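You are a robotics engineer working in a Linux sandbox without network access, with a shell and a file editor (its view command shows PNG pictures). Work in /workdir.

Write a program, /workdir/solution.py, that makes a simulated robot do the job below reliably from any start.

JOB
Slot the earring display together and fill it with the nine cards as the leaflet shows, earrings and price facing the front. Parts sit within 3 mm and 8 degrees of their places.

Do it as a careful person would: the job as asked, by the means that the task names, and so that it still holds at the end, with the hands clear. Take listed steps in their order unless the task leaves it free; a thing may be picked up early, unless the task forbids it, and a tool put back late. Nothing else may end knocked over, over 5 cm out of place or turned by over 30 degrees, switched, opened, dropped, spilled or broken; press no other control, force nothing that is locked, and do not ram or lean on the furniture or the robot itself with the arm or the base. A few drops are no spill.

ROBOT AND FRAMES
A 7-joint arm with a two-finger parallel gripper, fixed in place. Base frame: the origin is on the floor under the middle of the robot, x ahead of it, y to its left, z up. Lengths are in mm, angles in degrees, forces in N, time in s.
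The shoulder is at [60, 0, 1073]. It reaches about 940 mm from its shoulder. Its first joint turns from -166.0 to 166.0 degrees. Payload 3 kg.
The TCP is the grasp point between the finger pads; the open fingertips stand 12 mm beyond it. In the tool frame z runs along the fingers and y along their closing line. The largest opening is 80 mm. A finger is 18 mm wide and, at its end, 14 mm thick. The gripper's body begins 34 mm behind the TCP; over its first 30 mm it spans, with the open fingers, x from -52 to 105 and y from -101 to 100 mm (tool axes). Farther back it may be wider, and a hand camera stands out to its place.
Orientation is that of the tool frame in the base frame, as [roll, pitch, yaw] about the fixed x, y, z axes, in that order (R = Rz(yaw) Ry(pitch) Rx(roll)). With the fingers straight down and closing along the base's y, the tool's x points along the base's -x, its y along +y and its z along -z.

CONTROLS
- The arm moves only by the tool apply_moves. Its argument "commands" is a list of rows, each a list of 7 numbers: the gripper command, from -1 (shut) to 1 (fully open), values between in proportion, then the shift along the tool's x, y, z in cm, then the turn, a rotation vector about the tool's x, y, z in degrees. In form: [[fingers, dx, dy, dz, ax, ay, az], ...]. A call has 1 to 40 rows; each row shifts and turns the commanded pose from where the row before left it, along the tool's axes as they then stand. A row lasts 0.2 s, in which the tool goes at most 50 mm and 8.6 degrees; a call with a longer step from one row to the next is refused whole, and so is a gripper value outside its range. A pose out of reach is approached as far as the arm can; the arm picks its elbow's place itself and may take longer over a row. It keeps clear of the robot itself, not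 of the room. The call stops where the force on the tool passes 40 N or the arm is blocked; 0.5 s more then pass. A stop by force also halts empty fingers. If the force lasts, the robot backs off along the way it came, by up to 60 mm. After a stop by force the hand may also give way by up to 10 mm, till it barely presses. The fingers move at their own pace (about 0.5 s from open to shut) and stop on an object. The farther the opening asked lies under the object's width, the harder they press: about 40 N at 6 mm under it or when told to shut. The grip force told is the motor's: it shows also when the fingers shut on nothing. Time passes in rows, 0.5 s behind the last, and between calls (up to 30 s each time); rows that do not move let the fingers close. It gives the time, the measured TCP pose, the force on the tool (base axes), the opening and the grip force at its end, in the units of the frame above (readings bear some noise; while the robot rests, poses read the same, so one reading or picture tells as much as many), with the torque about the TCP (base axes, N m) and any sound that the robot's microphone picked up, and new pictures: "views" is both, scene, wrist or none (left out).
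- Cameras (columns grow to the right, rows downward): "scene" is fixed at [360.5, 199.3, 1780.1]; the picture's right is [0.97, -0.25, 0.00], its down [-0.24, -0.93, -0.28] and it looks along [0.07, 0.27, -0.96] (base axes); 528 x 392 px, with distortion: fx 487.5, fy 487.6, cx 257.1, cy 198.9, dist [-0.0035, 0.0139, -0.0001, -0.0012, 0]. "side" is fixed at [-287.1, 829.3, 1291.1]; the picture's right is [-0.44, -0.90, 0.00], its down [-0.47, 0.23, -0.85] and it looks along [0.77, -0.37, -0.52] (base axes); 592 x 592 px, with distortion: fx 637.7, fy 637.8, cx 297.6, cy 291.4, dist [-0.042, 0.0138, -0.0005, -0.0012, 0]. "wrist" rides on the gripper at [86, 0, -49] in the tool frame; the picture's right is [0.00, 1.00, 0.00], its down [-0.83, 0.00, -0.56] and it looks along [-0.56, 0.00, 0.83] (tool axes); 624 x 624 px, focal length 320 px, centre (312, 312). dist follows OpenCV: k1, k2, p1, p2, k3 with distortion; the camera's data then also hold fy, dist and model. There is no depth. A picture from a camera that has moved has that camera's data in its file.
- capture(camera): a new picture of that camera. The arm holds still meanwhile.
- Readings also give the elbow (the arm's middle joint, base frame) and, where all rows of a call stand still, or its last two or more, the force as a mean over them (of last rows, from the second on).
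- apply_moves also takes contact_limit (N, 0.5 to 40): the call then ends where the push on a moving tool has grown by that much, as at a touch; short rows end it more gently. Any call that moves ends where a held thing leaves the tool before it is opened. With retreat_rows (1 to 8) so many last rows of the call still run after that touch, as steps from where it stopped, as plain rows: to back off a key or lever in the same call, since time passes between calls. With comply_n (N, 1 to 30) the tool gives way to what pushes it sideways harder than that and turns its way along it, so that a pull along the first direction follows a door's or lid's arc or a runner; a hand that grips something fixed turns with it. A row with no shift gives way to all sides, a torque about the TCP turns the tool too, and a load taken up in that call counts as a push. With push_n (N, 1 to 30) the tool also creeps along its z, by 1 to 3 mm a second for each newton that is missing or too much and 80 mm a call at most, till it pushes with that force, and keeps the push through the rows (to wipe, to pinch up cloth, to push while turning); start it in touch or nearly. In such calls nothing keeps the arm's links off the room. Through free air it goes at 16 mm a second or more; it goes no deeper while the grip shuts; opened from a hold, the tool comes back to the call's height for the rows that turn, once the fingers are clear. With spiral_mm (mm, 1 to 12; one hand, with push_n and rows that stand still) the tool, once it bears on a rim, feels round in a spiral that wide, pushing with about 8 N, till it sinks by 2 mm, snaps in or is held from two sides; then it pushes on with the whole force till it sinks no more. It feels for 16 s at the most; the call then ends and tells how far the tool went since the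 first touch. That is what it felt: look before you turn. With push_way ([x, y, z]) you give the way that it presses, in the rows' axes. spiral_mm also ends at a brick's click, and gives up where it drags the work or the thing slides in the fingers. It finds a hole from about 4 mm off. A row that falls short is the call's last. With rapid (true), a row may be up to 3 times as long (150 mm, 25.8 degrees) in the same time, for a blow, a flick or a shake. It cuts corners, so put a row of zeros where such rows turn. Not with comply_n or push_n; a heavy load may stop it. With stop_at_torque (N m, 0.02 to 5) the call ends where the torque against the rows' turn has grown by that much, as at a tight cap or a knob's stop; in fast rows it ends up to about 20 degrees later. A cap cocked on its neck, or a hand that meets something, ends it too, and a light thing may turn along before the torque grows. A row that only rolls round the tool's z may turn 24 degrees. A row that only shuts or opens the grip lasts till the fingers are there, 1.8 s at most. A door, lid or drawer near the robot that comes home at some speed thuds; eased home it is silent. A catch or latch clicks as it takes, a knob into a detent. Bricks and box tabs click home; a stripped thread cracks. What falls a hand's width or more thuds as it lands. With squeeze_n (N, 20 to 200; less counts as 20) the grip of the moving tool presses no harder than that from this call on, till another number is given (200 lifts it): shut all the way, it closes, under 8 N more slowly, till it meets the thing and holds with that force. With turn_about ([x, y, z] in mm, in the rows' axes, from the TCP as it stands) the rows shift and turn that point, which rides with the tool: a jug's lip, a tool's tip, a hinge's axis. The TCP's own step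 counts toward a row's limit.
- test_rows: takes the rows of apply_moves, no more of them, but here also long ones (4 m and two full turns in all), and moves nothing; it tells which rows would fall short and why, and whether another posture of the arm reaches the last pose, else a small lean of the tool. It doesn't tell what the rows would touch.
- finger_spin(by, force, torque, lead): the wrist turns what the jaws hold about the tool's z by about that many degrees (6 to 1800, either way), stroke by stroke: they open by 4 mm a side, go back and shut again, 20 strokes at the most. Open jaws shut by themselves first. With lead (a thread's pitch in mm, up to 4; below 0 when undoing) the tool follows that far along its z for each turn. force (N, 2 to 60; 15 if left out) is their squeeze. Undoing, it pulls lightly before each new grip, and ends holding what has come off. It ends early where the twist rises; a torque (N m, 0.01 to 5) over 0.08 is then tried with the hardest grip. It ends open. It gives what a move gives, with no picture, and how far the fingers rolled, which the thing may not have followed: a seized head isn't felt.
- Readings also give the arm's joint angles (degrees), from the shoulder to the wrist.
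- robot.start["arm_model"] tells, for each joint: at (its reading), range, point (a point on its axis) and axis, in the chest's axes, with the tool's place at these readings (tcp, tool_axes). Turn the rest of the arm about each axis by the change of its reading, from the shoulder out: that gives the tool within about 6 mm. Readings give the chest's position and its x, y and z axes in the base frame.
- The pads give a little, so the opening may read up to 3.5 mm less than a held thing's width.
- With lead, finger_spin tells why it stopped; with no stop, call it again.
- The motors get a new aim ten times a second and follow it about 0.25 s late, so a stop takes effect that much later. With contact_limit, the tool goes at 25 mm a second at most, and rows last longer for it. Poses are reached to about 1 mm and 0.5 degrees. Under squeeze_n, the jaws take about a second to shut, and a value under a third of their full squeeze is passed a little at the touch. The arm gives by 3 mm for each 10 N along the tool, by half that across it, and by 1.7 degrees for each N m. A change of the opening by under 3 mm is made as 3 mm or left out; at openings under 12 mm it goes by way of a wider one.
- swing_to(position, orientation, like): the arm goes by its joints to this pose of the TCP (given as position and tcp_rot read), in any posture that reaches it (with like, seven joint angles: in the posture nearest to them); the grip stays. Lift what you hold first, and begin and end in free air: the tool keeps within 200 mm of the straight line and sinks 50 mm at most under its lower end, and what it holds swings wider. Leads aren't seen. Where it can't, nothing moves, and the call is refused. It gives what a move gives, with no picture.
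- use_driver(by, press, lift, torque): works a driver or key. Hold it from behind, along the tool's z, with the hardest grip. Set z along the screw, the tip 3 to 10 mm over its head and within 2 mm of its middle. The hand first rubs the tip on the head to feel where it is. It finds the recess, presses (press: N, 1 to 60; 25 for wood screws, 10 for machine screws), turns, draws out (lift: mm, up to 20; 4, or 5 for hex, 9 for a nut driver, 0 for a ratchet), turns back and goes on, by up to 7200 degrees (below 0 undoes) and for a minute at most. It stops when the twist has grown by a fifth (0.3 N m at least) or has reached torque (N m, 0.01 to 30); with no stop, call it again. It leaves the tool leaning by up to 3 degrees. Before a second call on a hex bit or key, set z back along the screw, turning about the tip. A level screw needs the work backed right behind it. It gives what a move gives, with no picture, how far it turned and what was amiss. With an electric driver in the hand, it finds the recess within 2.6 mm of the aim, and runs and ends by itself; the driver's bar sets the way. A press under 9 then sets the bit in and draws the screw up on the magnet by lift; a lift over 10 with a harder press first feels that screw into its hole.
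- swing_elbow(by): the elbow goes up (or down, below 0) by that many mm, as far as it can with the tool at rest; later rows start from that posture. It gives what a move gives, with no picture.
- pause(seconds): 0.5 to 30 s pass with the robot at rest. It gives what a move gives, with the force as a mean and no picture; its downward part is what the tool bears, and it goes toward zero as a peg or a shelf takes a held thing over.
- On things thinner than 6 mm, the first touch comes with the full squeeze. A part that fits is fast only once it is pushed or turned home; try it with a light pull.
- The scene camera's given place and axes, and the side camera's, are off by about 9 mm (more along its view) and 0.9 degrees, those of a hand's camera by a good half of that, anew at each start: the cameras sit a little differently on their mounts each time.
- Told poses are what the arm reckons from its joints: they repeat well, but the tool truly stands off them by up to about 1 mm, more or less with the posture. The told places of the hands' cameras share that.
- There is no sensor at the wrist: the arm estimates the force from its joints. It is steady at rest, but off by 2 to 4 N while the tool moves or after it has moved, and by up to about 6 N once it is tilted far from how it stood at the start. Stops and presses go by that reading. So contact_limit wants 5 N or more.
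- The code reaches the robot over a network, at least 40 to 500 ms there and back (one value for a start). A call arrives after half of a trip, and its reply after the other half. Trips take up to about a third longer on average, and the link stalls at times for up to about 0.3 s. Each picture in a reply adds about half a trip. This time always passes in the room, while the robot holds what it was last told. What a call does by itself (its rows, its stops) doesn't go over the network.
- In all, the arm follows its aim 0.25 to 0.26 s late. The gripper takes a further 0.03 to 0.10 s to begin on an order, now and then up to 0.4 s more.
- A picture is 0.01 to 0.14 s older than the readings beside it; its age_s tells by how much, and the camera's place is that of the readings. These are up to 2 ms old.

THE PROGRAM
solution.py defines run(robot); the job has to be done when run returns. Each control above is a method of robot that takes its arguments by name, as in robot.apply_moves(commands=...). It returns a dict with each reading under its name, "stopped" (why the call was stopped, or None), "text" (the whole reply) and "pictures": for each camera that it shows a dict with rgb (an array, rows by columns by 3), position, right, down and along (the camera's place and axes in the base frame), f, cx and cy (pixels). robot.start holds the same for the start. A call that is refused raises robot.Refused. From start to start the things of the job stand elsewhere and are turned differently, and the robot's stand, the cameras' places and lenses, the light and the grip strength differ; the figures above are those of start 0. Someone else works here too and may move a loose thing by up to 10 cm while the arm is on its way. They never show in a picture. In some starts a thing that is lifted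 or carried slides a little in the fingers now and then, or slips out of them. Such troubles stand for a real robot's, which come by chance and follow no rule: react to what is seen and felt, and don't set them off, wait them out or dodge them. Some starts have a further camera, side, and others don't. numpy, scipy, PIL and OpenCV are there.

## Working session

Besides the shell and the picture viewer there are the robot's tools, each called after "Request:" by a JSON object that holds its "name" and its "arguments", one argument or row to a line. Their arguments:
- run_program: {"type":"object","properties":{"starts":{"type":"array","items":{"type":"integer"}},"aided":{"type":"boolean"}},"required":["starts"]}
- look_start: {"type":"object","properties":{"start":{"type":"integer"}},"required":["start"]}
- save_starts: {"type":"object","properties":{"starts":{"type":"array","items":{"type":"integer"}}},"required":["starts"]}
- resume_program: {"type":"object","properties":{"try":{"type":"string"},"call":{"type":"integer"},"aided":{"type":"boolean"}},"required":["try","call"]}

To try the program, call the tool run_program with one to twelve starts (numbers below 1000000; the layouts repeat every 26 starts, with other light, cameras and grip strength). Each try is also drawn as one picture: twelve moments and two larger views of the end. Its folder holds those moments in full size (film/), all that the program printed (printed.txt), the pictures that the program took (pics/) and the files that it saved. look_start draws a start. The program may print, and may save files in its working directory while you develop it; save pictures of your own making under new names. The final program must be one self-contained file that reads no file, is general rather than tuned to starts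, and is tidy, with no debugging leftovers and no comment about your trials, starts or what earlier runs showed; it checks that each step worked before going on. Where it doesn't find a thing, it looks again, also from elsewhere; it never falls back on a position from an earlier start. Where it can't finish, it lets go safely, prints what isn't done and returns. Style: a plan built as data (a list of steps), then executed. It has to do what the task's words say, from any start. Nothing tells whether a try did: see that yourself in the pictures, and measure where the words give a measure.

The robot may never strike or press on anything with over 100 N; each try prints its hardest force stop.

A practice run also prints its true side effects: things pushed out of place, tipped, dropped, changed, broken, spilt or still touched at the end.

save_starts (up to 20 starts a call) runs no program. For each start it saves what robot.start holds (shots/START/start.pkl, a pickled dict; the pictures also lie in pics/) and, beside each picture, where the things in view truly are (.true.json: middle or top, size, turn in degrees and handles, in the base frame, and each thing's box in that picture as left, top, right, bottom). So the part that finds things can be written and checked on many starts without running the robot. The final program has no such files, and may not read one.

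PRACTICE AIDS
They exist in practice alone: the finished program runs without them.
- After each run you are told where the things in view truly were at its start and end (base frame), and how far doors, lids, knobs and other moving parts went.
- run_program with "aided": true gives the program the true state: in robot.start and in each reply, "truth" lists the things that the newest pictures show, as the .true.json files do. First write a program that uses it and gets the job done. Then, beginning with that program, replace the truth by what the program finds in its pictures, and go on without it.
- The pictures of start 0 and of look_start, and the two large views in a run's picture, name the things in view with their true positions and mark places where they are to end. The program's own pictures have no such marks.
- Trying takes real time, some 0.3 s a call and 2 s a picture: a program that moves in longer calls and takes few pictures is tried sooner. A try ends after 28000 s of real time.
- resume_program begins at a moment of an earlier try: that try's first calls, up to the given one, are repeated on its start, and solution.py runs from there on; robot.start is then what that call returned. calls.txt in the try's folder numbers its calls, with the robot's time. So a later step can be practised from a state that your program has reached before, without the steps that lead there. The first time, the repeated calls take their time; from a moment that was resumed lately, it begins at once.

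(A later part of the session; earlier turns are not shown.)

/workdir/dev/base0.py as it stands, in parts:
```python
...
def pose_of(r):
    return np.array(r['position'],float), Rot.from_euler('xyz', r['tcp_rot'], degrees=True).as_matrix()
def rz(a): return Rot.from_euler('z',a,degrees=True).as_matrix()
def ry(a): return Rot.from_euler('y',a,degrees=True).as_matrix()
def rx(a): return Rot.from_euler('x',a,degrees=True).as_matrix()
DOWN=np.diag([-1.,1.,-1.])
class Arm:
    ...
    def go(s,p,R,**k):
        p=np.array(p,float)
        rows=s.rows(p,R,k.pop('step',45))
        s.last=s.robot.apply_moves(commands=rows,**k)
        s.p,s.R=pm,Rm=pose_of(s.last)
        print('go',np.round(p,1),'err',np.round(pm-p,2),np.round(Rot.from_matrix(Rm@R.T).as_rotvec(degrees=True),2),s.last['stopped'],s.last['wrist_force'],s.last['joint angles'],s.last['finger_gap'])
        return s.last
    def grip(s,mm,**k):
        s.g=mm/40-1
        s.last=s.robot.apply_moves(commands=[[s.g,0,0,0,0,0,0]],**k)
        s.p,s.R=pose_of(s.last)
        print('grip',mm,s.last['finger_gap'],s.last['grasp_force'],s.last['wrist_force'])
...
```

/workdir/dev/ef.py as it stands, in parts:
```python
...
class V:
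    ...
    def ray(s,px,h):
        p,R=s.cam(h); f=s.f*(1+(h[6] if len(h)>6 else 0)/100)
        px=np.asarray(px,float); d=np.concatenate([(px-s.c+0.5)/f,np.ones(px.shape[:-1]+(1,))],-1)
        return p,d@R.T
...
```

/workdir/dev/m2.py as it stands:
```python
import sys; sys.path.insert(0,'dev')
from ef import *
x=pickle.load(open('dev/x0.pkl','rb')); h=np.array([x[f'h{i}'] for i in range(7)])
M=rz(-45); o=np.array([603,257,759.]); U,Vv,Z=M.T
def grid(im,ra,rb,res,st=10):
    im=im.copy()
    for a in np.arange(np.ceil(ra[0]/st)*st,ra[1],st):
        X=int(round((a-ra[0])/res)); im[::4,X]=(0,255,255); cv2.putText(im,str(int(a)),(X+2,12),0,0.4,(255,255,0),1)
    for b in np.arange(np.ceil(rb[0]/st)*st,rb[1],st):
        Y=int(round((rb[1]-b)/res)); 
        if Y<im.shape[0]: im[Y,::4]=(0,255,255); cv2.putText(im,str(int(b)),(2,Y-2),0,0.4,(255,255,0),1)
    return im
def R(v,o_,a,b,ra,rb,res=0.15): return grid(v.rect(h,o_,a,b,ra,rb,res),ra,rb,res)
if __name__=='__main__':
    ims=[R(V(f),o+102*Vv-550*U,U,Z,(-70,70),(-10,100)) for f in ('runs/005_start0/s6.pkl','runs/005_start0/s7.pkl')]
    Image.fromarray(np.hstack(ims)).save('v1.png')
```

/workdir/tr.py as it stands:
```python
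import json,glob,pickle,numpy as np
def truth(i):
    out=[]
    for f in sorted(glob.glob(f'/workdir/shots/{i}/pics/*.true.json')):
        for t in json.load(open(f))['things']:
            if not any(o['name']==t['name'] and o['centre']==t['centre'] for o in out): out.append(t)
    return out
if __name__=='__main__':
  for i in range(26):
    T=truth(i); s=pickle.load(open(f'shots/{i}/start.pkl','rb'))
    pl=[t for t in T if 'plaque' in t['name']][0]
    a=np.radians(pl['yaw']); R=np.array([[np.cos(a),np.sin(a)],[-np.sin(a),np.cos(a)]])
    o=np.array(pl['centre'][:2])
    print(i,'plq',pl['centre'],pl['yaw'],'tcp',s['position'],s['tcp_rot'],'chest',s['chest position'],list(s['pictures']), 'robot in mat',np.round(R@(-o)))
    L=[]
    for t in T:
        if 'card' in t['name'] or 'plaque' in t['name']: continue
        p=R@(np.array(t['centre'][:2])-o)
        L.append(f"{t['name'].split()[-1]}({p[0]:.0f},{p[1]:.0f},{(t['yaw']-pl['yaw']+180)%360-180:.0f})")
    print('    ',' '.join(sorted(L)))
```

View /workdir/v1.png

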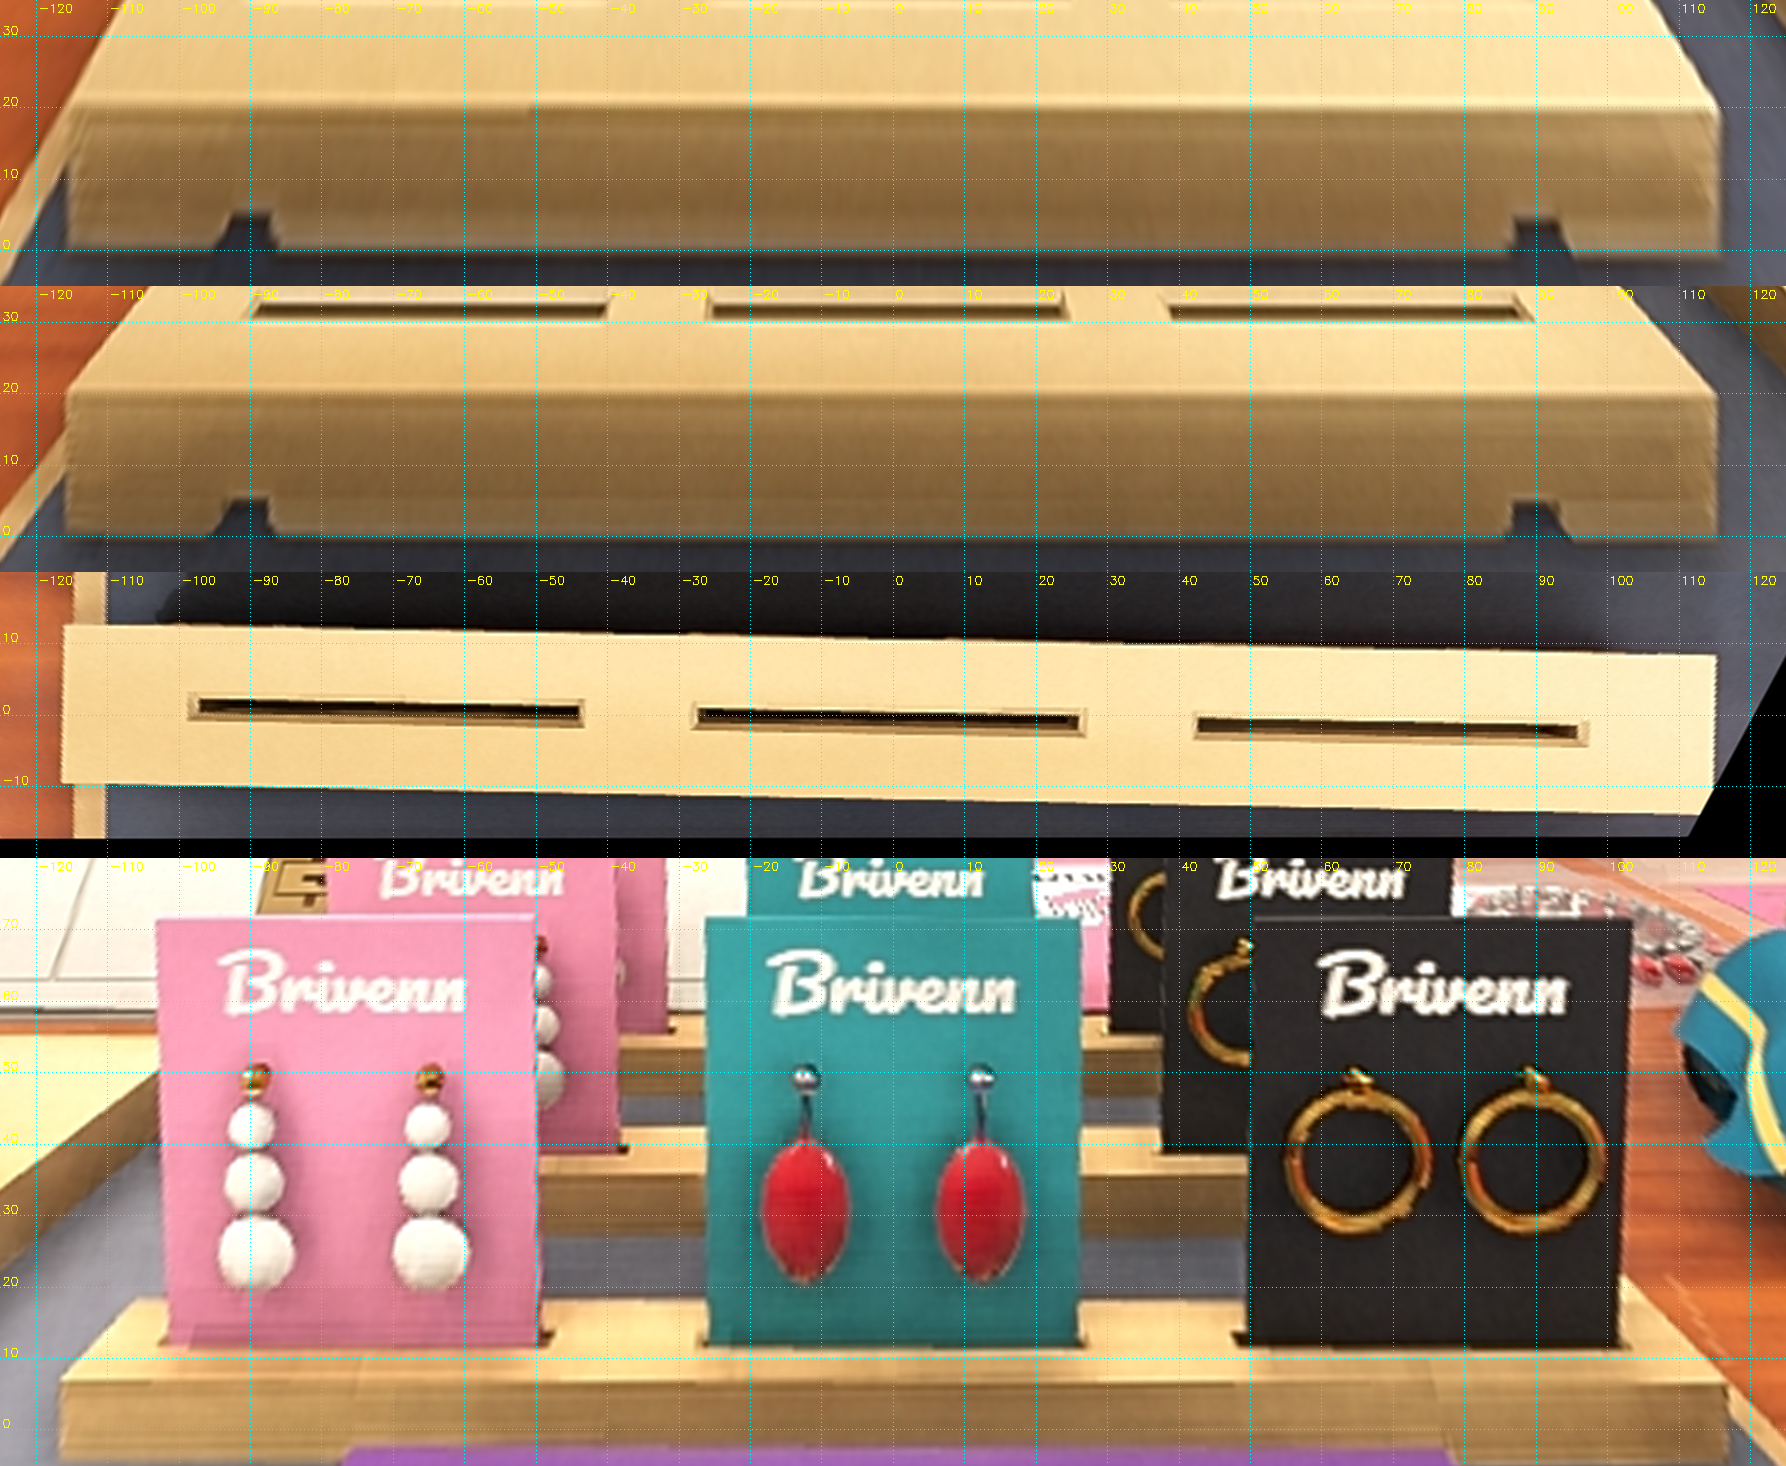

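View /workdir/v2.png

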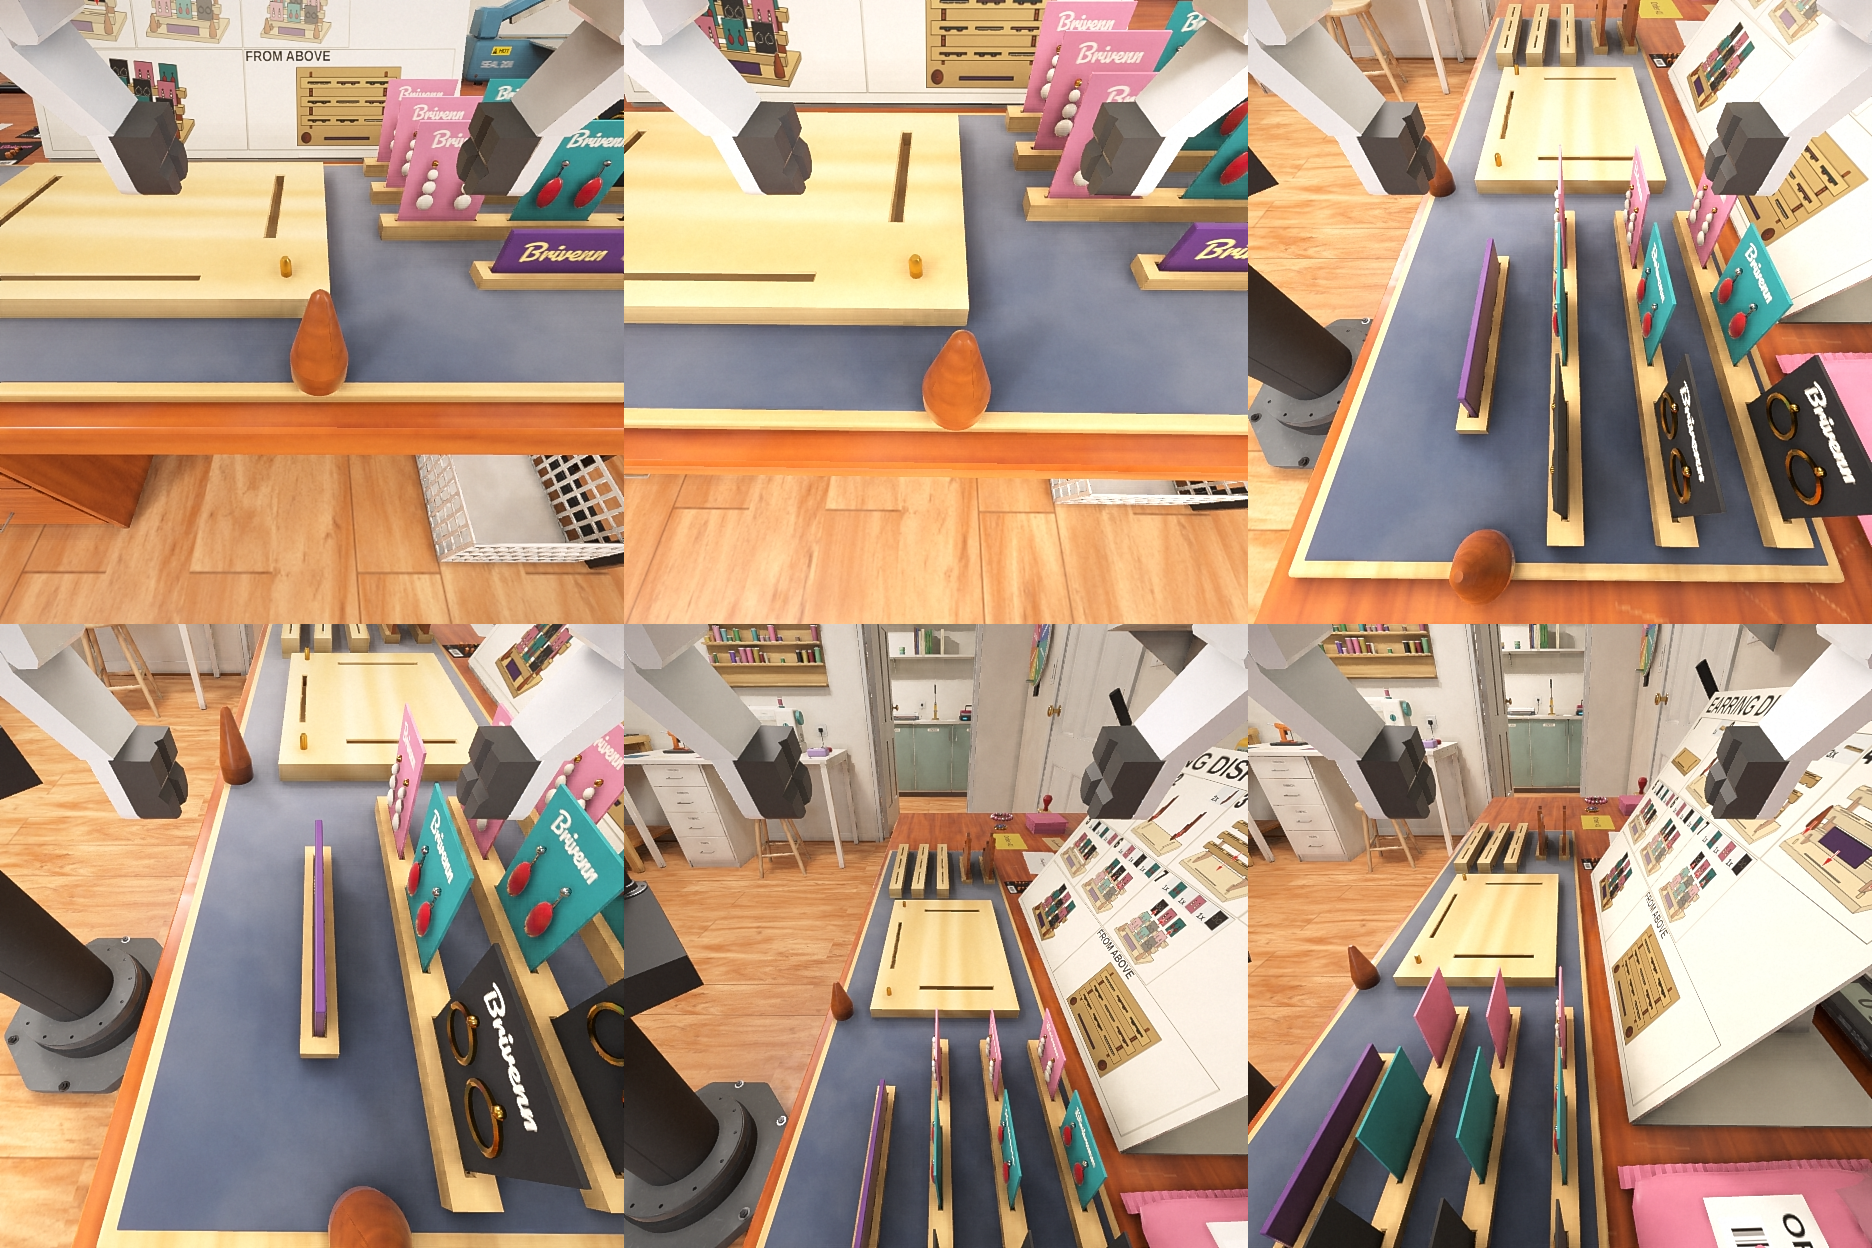

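```bash
cd /workdir; cat > dev/m4.py <<'E'
import sys; sys.path.insert(0,'dev')
from m2 import *
def tri(obs):
    A=np.zeros((3,3));b=np.zeros(3)
    for v,px in obs:
        p,d=v.ray(px,h); d/=np.linalg.norm(d); P=np.eye(3)-np.outer(d,d); A+=P;b+=P@p
    return np.linalg.solve(A,b)
k8=V('runs/005_start0/k8.pkl');k9=V('runs/005_start0/k9.pkl')
def px(x,y): return (623-x%624,623-y%624)
print('leaflet corner',M.T@(tri([(k8,px(1198,1154)),(k9,px(1633,1125))])-o))
l2=V('runs/003_start0/l2.pkl');l3=V('runs/003_start0/l3.pkl')
def p2(x,y): return (623-(x%936)/1.5,623-y/1.5)
print('title P',M.T@(tri([(l2,p2(680,258)),(l3,p2(1130,258))])-o))
print('4',M.T@(tri([(l2,p2(566,317)),(l3,p2(1018,317))])-o))
print('F',M.T@(tri([(l2,p2(783,723)),(l3,p2(1278,722))])-o))
k6=V('runs/005_start0/k6.pkl');k4=V('runs/005_start0/k4.pkl');k7=V('runs/005_start0/k7.pkl')
a=R(k6,o-64*Vv-156*U,U,Z,(-20,20),(-10,60),0.08)
b=R(k4,o-64*Vv-156*U,Vv,Z,(-20,20),(-10,60),0.08)
c=R(k6,o+(55-68)*Vv+(-275+107)*U,U,Z,(-10,10),(-10,60),0.08)
d=R(V('runs/004_start0/c4.pkl'),o+(55-68)*Vv+(-275-107)*U,Vv,Z,(-10,10),(-10,60),0.08)
e=R(V('runs/004_start0/c2.pkl'),o+(55-68)*Vv+(-275+107)*U+14*Z,U,Vv,(-10,10),(-35,35),0.08)
Image.fromarray(np.hstack([a,b,c,d,e[:a.shape[0]]])).save('v1.png')
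ims=[]
for n in ('g0','g20','c8'):
    v=V(f'runs/004_start0/{n}.pkl'); X,Y,Zt=v.tR.T
    ims.append(R(v,v.tp+9*X+v.gap/2*Y,Y,-Zt,(-20,20),(-20,25),0.07))
Image.fromarray(np.hstack(ims)).save('v2.png')
E
python3 dev/m4.py
```

```text
leaflet corner [ 33.36264917 176.34998646 113.58124222]
title P [-278.48704366  343.32756956  250.54369039]
4 [-324.75734902  329.27000675  230.92910082]
F [-222.51628152  242.52390287   76.00032847]
```

View /workdir/v1.png

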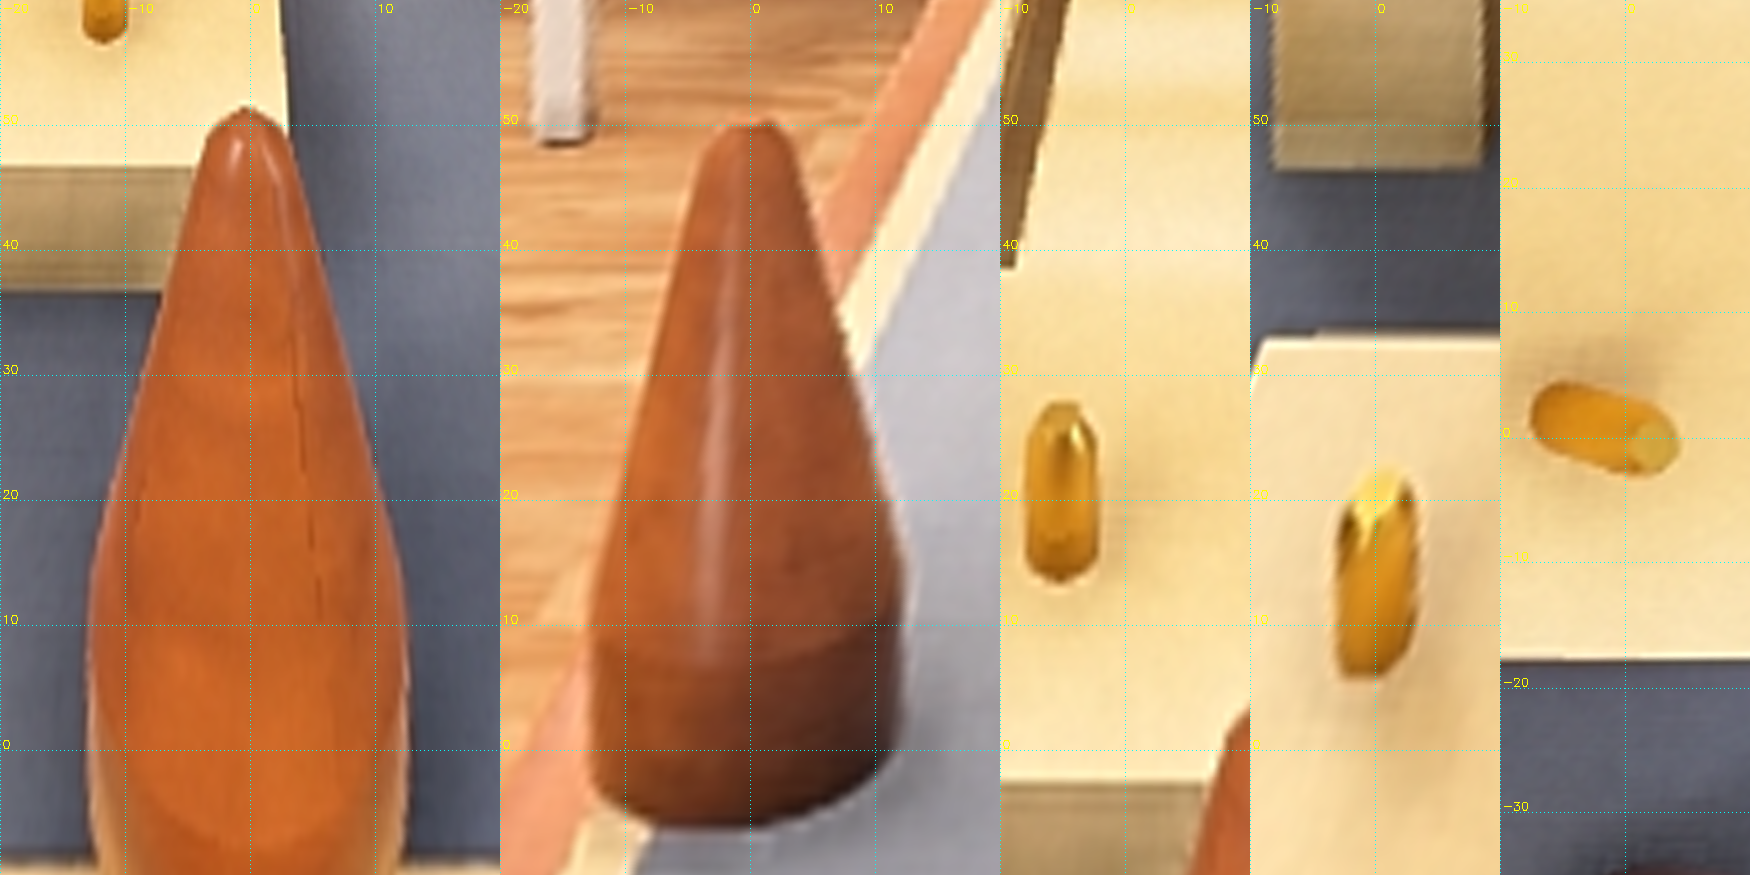

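View /workdir/v2.png

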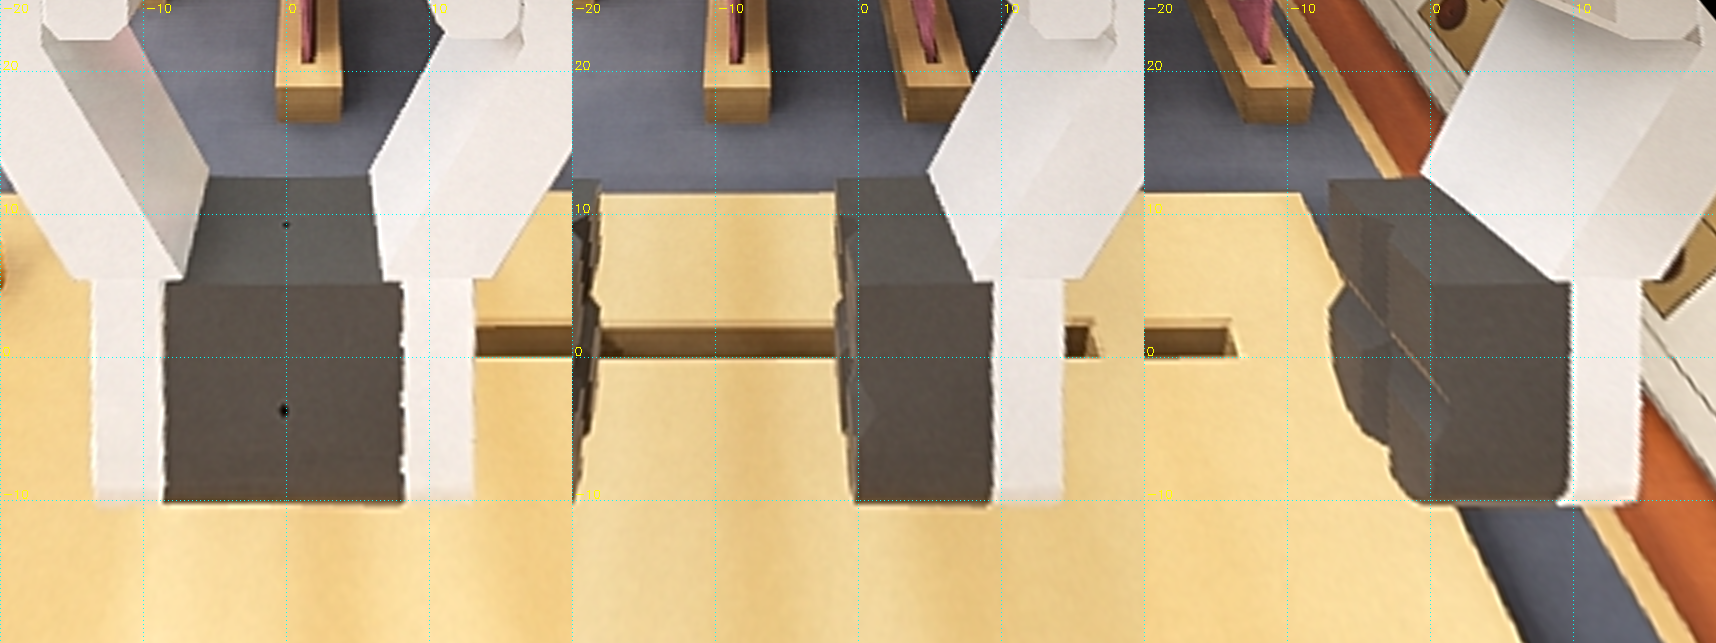

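```bash
cd /workdir; cat > dev/m5.py <<'E'
import sys; sys.path.insert(0,'.')
import pickle, numpy as np, cv2
from tr import truth
from PIL import Image
def proj(w,P):
    q=(P-np.array(w['position']))@np.array([w['right'],w['down'],w['along']]).T
    x=q[...,:2]/q[...,2:]; r2=(x**2).sum(-1,keepdims=True); k=w.get('dist',[0]*5)
    x=x*(1+k[0]*r2+k[1]*r2**2)
    return (x*w['f']+[w['cx'],w['cy']]).astype(np.float32)
ims=[];ims2=[]
for i in range(26):
    s=pickle.load(open(f'shots/{i}/start.pkl','rb')); pl=[t for t in truth(i) if 'plaque' in t['name']][0]
    a=np.radians(pl['yaw']); U=np.array([np.cos(a),np.sin(a),0]);V=np.array([-np.sin(a),np.cos(a),0]);Z=np.array([0,0,1.]);o=np.array([*pl['centre'][:2],759.])
    A=np.arange(-390,-270,0.6);B=np.arange(110,-10,-0.6)
    P=o+199*V+A[None,:,None]*U+B[:,None,None]*(0.5*V+0.866*Z)
    q=proj(s['pictures']['scene'],P); ims.append(cv2.remap(s['pictures']['scene']['rgb'],q[...,0],q[...,1],cv2.INTER_CUBIC))
    A=np.arange(-260,280,1.5);B=np.arange(230,-130,-1.5)
    P=o+A[None,:,None]*U+B[:,None,None]*V+15*Z
    q=proj(s['pictures']['scene'],P); im=cv2.remap(s['pictures']['scene']['rgb'],q[...,0],q[...,1],cv2.INTER_CUBIC); cv2.putText(im,str(i),(5,20),0,0.7,(0,255,0),2); ims2.append(im)
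    print(i,[ (t['centre'][2],t['tilt']) for t in truth(i) if 'cone' in t['name'] or 'rail' in t['name']],end='; ')
ims+= [ims[0]*0]; ims2+=[ims2[0]*0]*4
Image.fromarray(np.vstack([np.hstack(ims[k*9:k*9+9]) for k in range(3)])).save('v1.png')
Image.fromarray(np.vstack([np.hstack(ims2[k*5:k*5+5]) for k in range(6)])).save('v2.png')
E
python3 dev/m5.py
```

```text
0 [(769.0, 0), (769.0, 0), (769.0, 0), (784.0, 0)]; 1 [(769.0, 0), (769.0, 0), (769.0, 0), (784.0, 0)]; 2 [(769.0, 0), (769.0, 0), (769.0, 0), (784.0, 0)]; 3 [(769.0, 0), (769.0, 0), (769.0, 0), (784.0, 0)]; 4 [(769.0, 0), (769.0, 0), (769.0, 0), (784.0, 0)]; 5 [(769.0, 0), (769.0, 0), (769.0, 0), (784.0, 0)]; 6 [(769.0, 0), (769.0, 0), (769.0, 0), (784.0, 0)]; 7 [(769.0, 0), (769.0, 0), (769.0, 0), (784.0, 0)]; 8 [(769.0, 0), (769.0, 0), (769.0, 0), (784.0, 0)]; 9 [(769.0, 0), (769.0, 0), (769.0, 0), (784.0, 0)]; 10 [(769.0, 0), (769.0, 0), (769.0, 0), (763.0, 88)]; 11 [(769.0, 0), (769.0, 0), (769.0, 0), (784.0, 0)]; 12 [(769.0, 0), (769.0, 0), (769.0, 0), (784.0, 0)]; 13 [(769.0, 0), (769.0, 0), (769.0, 0), (784.0, 0)]; 14 [(769.0, 0), (769.0, 0), (769.0, 0), (784.0, 0)]; 15 [(769.0, 0), (769.0, 0), (769.0, 0), (784.0, 0)]; 16 [(769.0, 0), (769.0, 0), (769.0, 0), (784.0, 0)]; 17 [(769.0, 0), (769.0, 0), (769.0, 0), (784.0, 0)]; 18 [(769.0, 0), (769.0, 0), (769.0, 0), (759.0, 104)]; 19 [(769.0, 0), (769.0, 0), (769.0, 0), (784.0, 0)]; 20 [(769.0, 0), (769.0, 0), (769.0, 0), (784.0, 0)]; 21 [(769.0, 0), (769.0, 0), (769.0, 0), (784.0, 0)]; 22 [(769.0, 0), (769.0, 0), (769.0, 0), (775.0, 0)]; 23 [(769.0, 0), (769.0, 0), (769.0, 0), (759.0, 104)]; 24 [(769.0, 0), (769.0, 0), (769.0, 0), (784.0, 0)]; 25 [(769.0, 0), (769.0, 0), (769.0, 0), (784.0, 0)]; 
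```

View /workdir/v1.png

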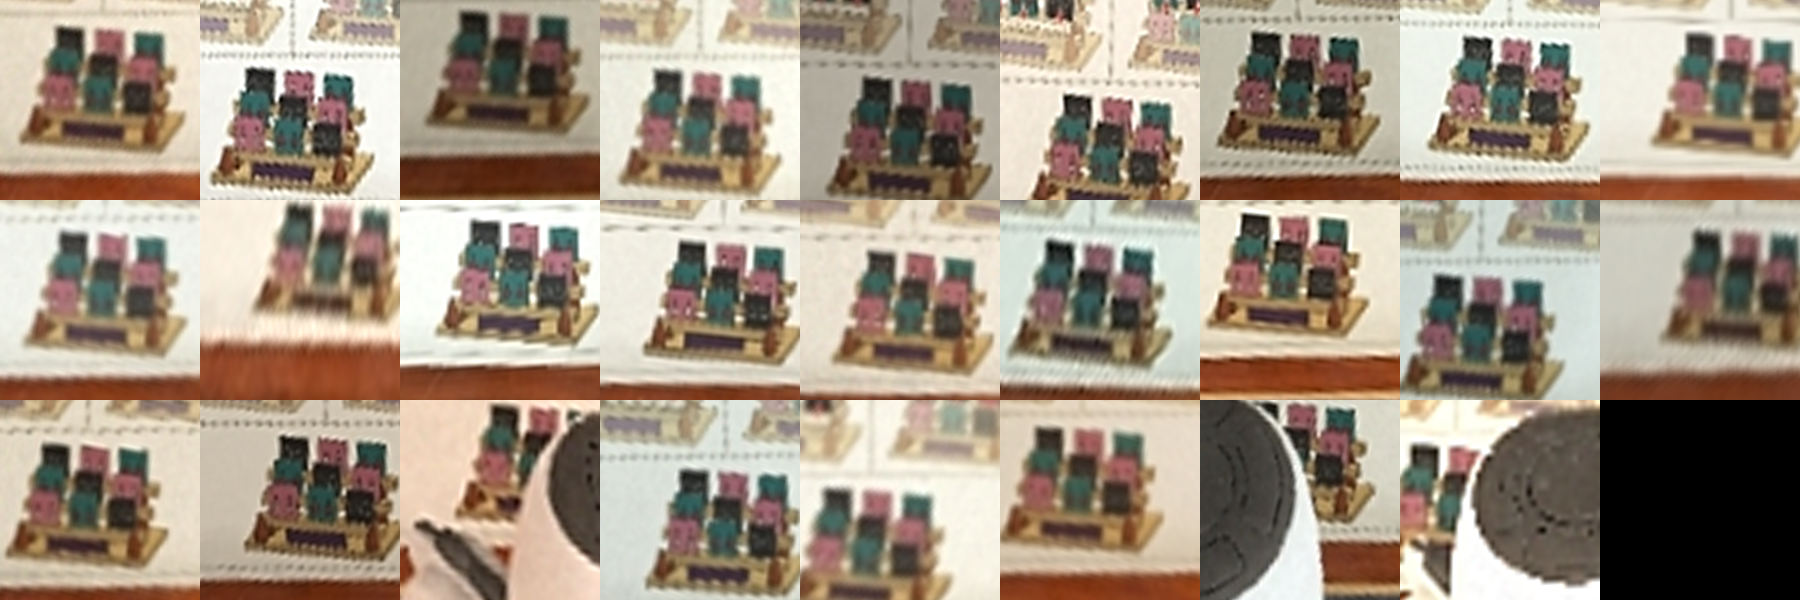

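View /workdir/v2.png

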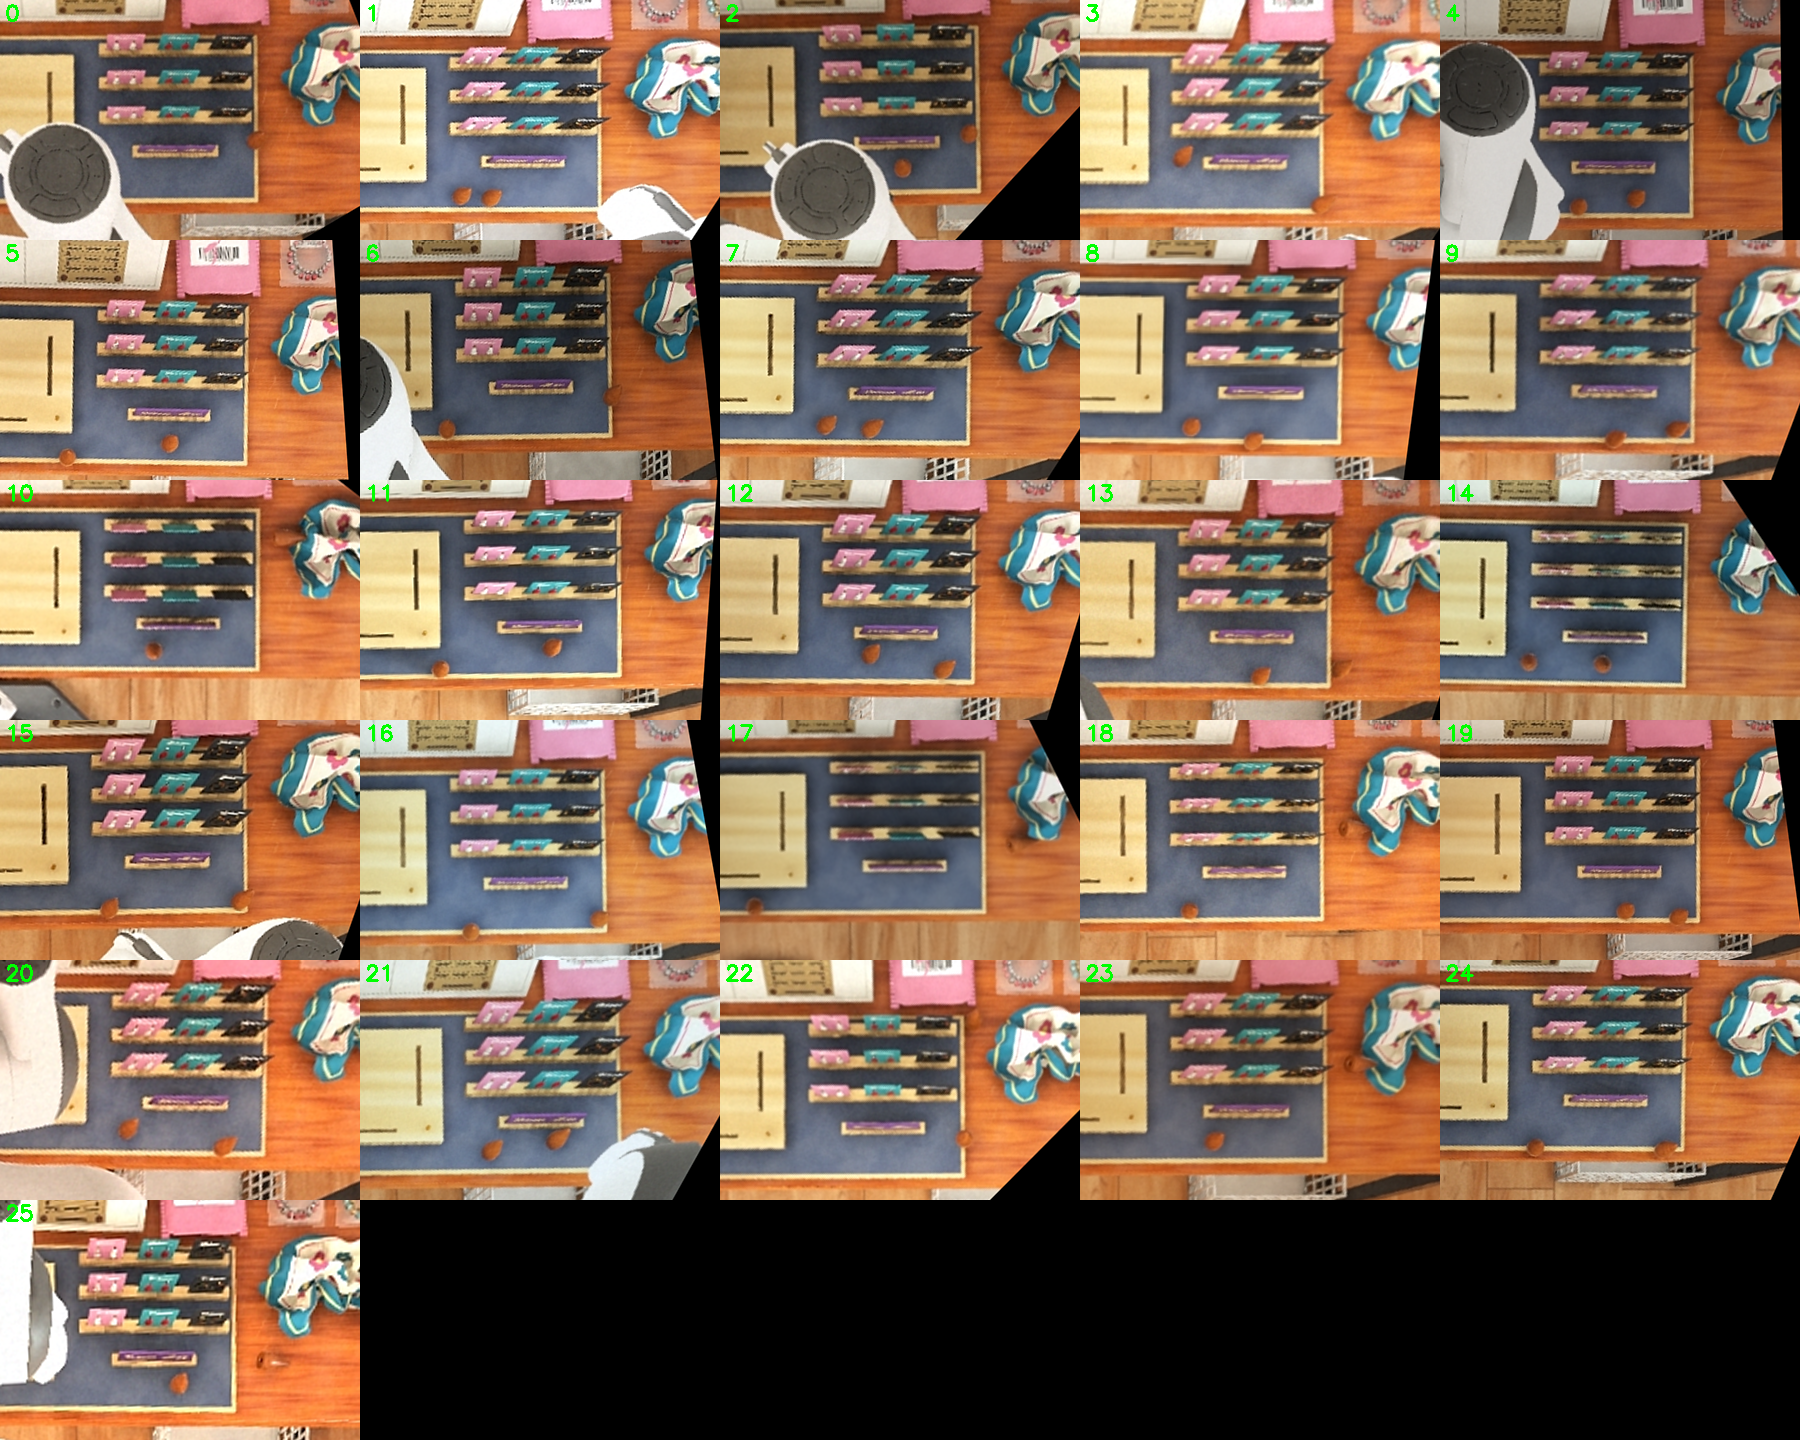

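```bash
cd /workdir; cat dev/base0.py > solution.py; cat >> solution.py <<'E'
def run(robot):
    a=Arm(robot)
    M=rz(-45); o=np.array([603,257,759.])
    def W(u,v,z): return o+M@np.array([u,v,z],float)
    def ori(yaw=0,pitch=0,roll=0): return rz(45+yaw)@DOWN@ry(pitch)@rx(roll)
    def side(name):
        r=robot.capture(camera='side'); d=dict(a.last); d['pictures']=r['pictures']; pickle.dump(d,open(name+'.pkl','wb'))
    def probe(yaw,pitch,roll,z0,u=-275,v=110):
        R=ori(yaw,pitch,roll)
        a.go(W(u,v,z0),R)
        d=R.T@np.array([0,0,-0.5])
        n=int((z0-14)/5)
        r=robot.apply_moves(commands=[[a.g,*map(float,d),0,0,0]]*n,contact_limit=7)
        a.p,a.R=pose_of(r)
        print('PROBE',yaw,pitch,roll,'tcp above base',round(a.p[2]-773,1),r['stopped'],r['wrist_force'],r['ft_torque'],r['joint angles'])
        a.go(W(u,v,z0),R)
    a.go(W(-275,0,200),ori()); a.go(W(-600,-100,220),ori(0)); side('h0')
    a.go(W(-600,-100,220),ori(70)); side('h1')
    a.go(W(-275,0,200),ori(0))
    a.grip(25)
    for p,z in ((0,30),(-15,40),(-25,50),(-35,65),(-45,80)): probe(0,p,0,z)
    a.go(W(-275,50,150),ori(0)); a.go(W(-275,50,150),ori(90))
    for r,z in ((-15,40),(-25,50),(-35,60)): probe(90,0,r,z)
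    a.go(W(-275,50,150),ori(90)); a.go(W(-275,50,150),ori(170))
    for p,z in ((30,40),(45,50),(55,60),(65,70)): probe(170,p,0,z)
    a.go(W(-275,50,200),ori(170))
E
```

```text
(no output)
```

Request:
{"name": "run_program", "arguments": {
  "starts": [0]
}}

```text
start 0: the program ran to its end; ended at 67 s after 48 calls; force stops 0; side effects: none; picture: runs/006_start0/film.png
truly, at the start (base frame, mm): stepped side middle [289.0, 720.0, 805.0], turned -135.0 degrees; stepped side middle [320.0, 752.0, 805.0], turned -135.0 degrees; slotted rail middle [192.0, 619.0, 769.0], turned -44.0 degrees; pink display card middle [582.0, 343.0, 795.0], turned -45.0 degrees; teal display card middle [636.0, 289.0, 795.0], turned -45.0 degrees; black display card middle [689.0, 236.0, 795.0], turned -45.0 degrees; slotted rail middle [223.0, 651.0, 769.0], turned -46.0 degrees; teal display card middle [671.0, 325.0, 795.0], turned -45.0 degrees; black display card middle [725.0, 271.0, 795.0], turned -45.0 degrees; pink display card middle [618.0, 378.0, 795.0], turned -45.0 degrees; slotted rail middle [255.0, 682.0, 769.0], turned -45.0 degrees; black display card middle [760.0, 307.0, 795.0], turned -45.0 degrees; pink display card middle [653.0, 414.0, 795.0], turned -45.0 degrees; teal display card middle [707.0, 360.0, 795.0], turned -45.0 degrees; price plaque middle [603.0, 257.0, 776.0], turned -45.0 degrees; ring cone middle [448.0, 322.0, 784.0], turned 126.0 degrees
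truly, at the end (base frame, mm): stepped side middle [289.0, 720.0, 805.0], turned -135.0 degrees; stepped side middle [320.0, 752.0, 805.0], turned -135.0 degrees; slotted rail middle [192.0, 619.0, 769.0], turned -44.0 degrees; pink display card middle [582.0, 343.0, 795.0], turned -45.0 degrees; teal display card middle [636.0, 289.0, 795.0], turned -45.0 degrees; black display card middle [689.0, 236.0, 795.0], turned -45.0 degrees; slotted rail middle [223.0, 651.0, 769.0], turned -46.0 degrees; teal display card middle [671.0, 325.0, 795.0], turned -45.0 degrees; black display card middle [724.0, 271.0, 795.0], turned -45.0 degrees; pink display card middle [618.0, 378.0, 795.0], turned -45.0 degrees; slotted rail middle [255.0, 682.0, 769.0], turned -45.0 degrees; black display card middle [760.0, 306.0, 795.0], turned -45.0 degrees; pink display card middle [653.0, 413.0, 795.0], turned -45.0 degrees; teal display card middle [706.0, 360.0, 795.0], turned -45.0 degrees; price plaque middle [603.0, 257.0, 776.0], turned -45.0 degrees; ring cone middle [448.0, 322.0, 784.0], turned 126.0 degrees
9, 111.2, -13.9, 45.8, -74.1] 24.5
go [443.9 486.8 909. ] err [0.3  0.59 0.5 ] [-0.2   0.11  0.2 ] None [-1.4, 1.0, 0.1] [16.6, 29.5, 38.0, 110.2, -24.0, 48.5, -148.0] 24.5
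go [486.3 529.2 799. ] err [ 0.47 -0.44 -0.5 ] [-0.06  0.08 -0.1 ] None [-1.8, 0.0, 0.0] [45.3, 41.9, 0.6, 106.5, -69.3, 6.1, -101.6] 24.5
PROBE 170 30 0 tcp above base 15.2 stopped in row 4: the force on the tool changed by as much as was asked; the commanded pose now lies on the row's line, as far along as the tool got [-0.7, 0.9, 1.6] [-0.23, -0.14, 0.05] [46.3, 43.3, -0.6, 105.6, -70.8, 5.4, -99.6]
go [486.3 529.2 799. ] err [ 0.57 -0.54  0.  ] [-0.07 -0.05 -0.05] None [-1.4, 1.6, -0.1] [45.4, 41.9, 0.5, 106.4, -69.7, 6.1, -101.2] 24.5
go [486.3 529.2 809. ] err [-0.53  0.36  0.1 ] [ 0.11 -0.16 -0.1 ] None [0.2, 1.9, -1.6] [55.5, 41.6, -7.9, 100.5, -129.7, 8.6, -35.9] 24.5
PROBE 170 45 0 tcp above base 15.0 stopped in row 6: the force on the tool changed by as much as was asked; the commanded pose now lies on the row's line, as far along as the tool got [-0.5, 0.9, 1.3] [-0.48, 0.04, 0.0] [54.0, 44.1, -5.8, 99.2, -131.9, 10.2, -34.1]
go [486.3 529.2 809. ] err [ 0.17 -0.44 -0.3 ] [-0.   -0.12 -0.07] None [0.5, 1.7, -1.0] [54.9, 41.5, -7.3, 100.6, -129.7, 8.7, -36.4] 24.5
go [486.3 529.2 819. ] err [ 0.37 -0.14  0.6 ] [-0.  0.  0.] None [0.2, 1.4, -0.6] [51.9, 38.5, -1.0, 106.0, -143.9, 22.2, -24.0] 24.5
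PROBE 170 55 0 tcp above base 16.7 stopped in row 8: the force on the tool changed by as much as was asked; the commanded pose now lies on the row's line, as far along as the tool got [-0.4, 1.8, -0.8] [-0.33, -0.12, -0.24] [51.1, 42.3, 0.2, 104.4, -145.8, 24.3, -22.4]
go [486.3 529.2 819. ] err [-0.13 -0.24 -0.2 ] [ 0.1  -0.05  0.08] None [0.3, 2.5, -1.0] [51.4, 38.5, -0.3, 106.2, -144.2, 22.6, -24.1] 24.5
go [486.3 529.2 829. ] err [ 0.07 -0.24  0.1 ] [ 0.15 -0.14  0.19] None [-0.3, 1.1, -1.7] [51.7, 36.7, 1.5, 111.8, -151.5, 36.3, -16.8] 24.5
PROBE 170 65 0 tcp above base 28.2 stopped in row 8: the force on the tool changed by as much as was asked; the commanded pose now lies on the row's line, as far along as the tool got [0.4, 0.4, 1.6] [-0.44, 0.05, 0.05] [51.5, 40.5, 1.9, 110.2, -152.4, 38.2, -15.8]
go [486.3 529.2 829. ] err [-0.73 -0.44  0.3 ] [-0.03 -0.02  0.11] None [0.8, 1.4, -0.9] [51.5, 36.7, 1.8, 111.8, -151.2, 36.2, -17.2] 24.5
go [443.9 486.8 959. ] err [-0.5  -0.01 -0.9 ] [ 0.02  0.14 -0.  ] None [-1.0, 0.3, -0.4] [25.1, 21.7, 28.7, 109.7, -12.9, 51.8, -154.8] 24.5
```

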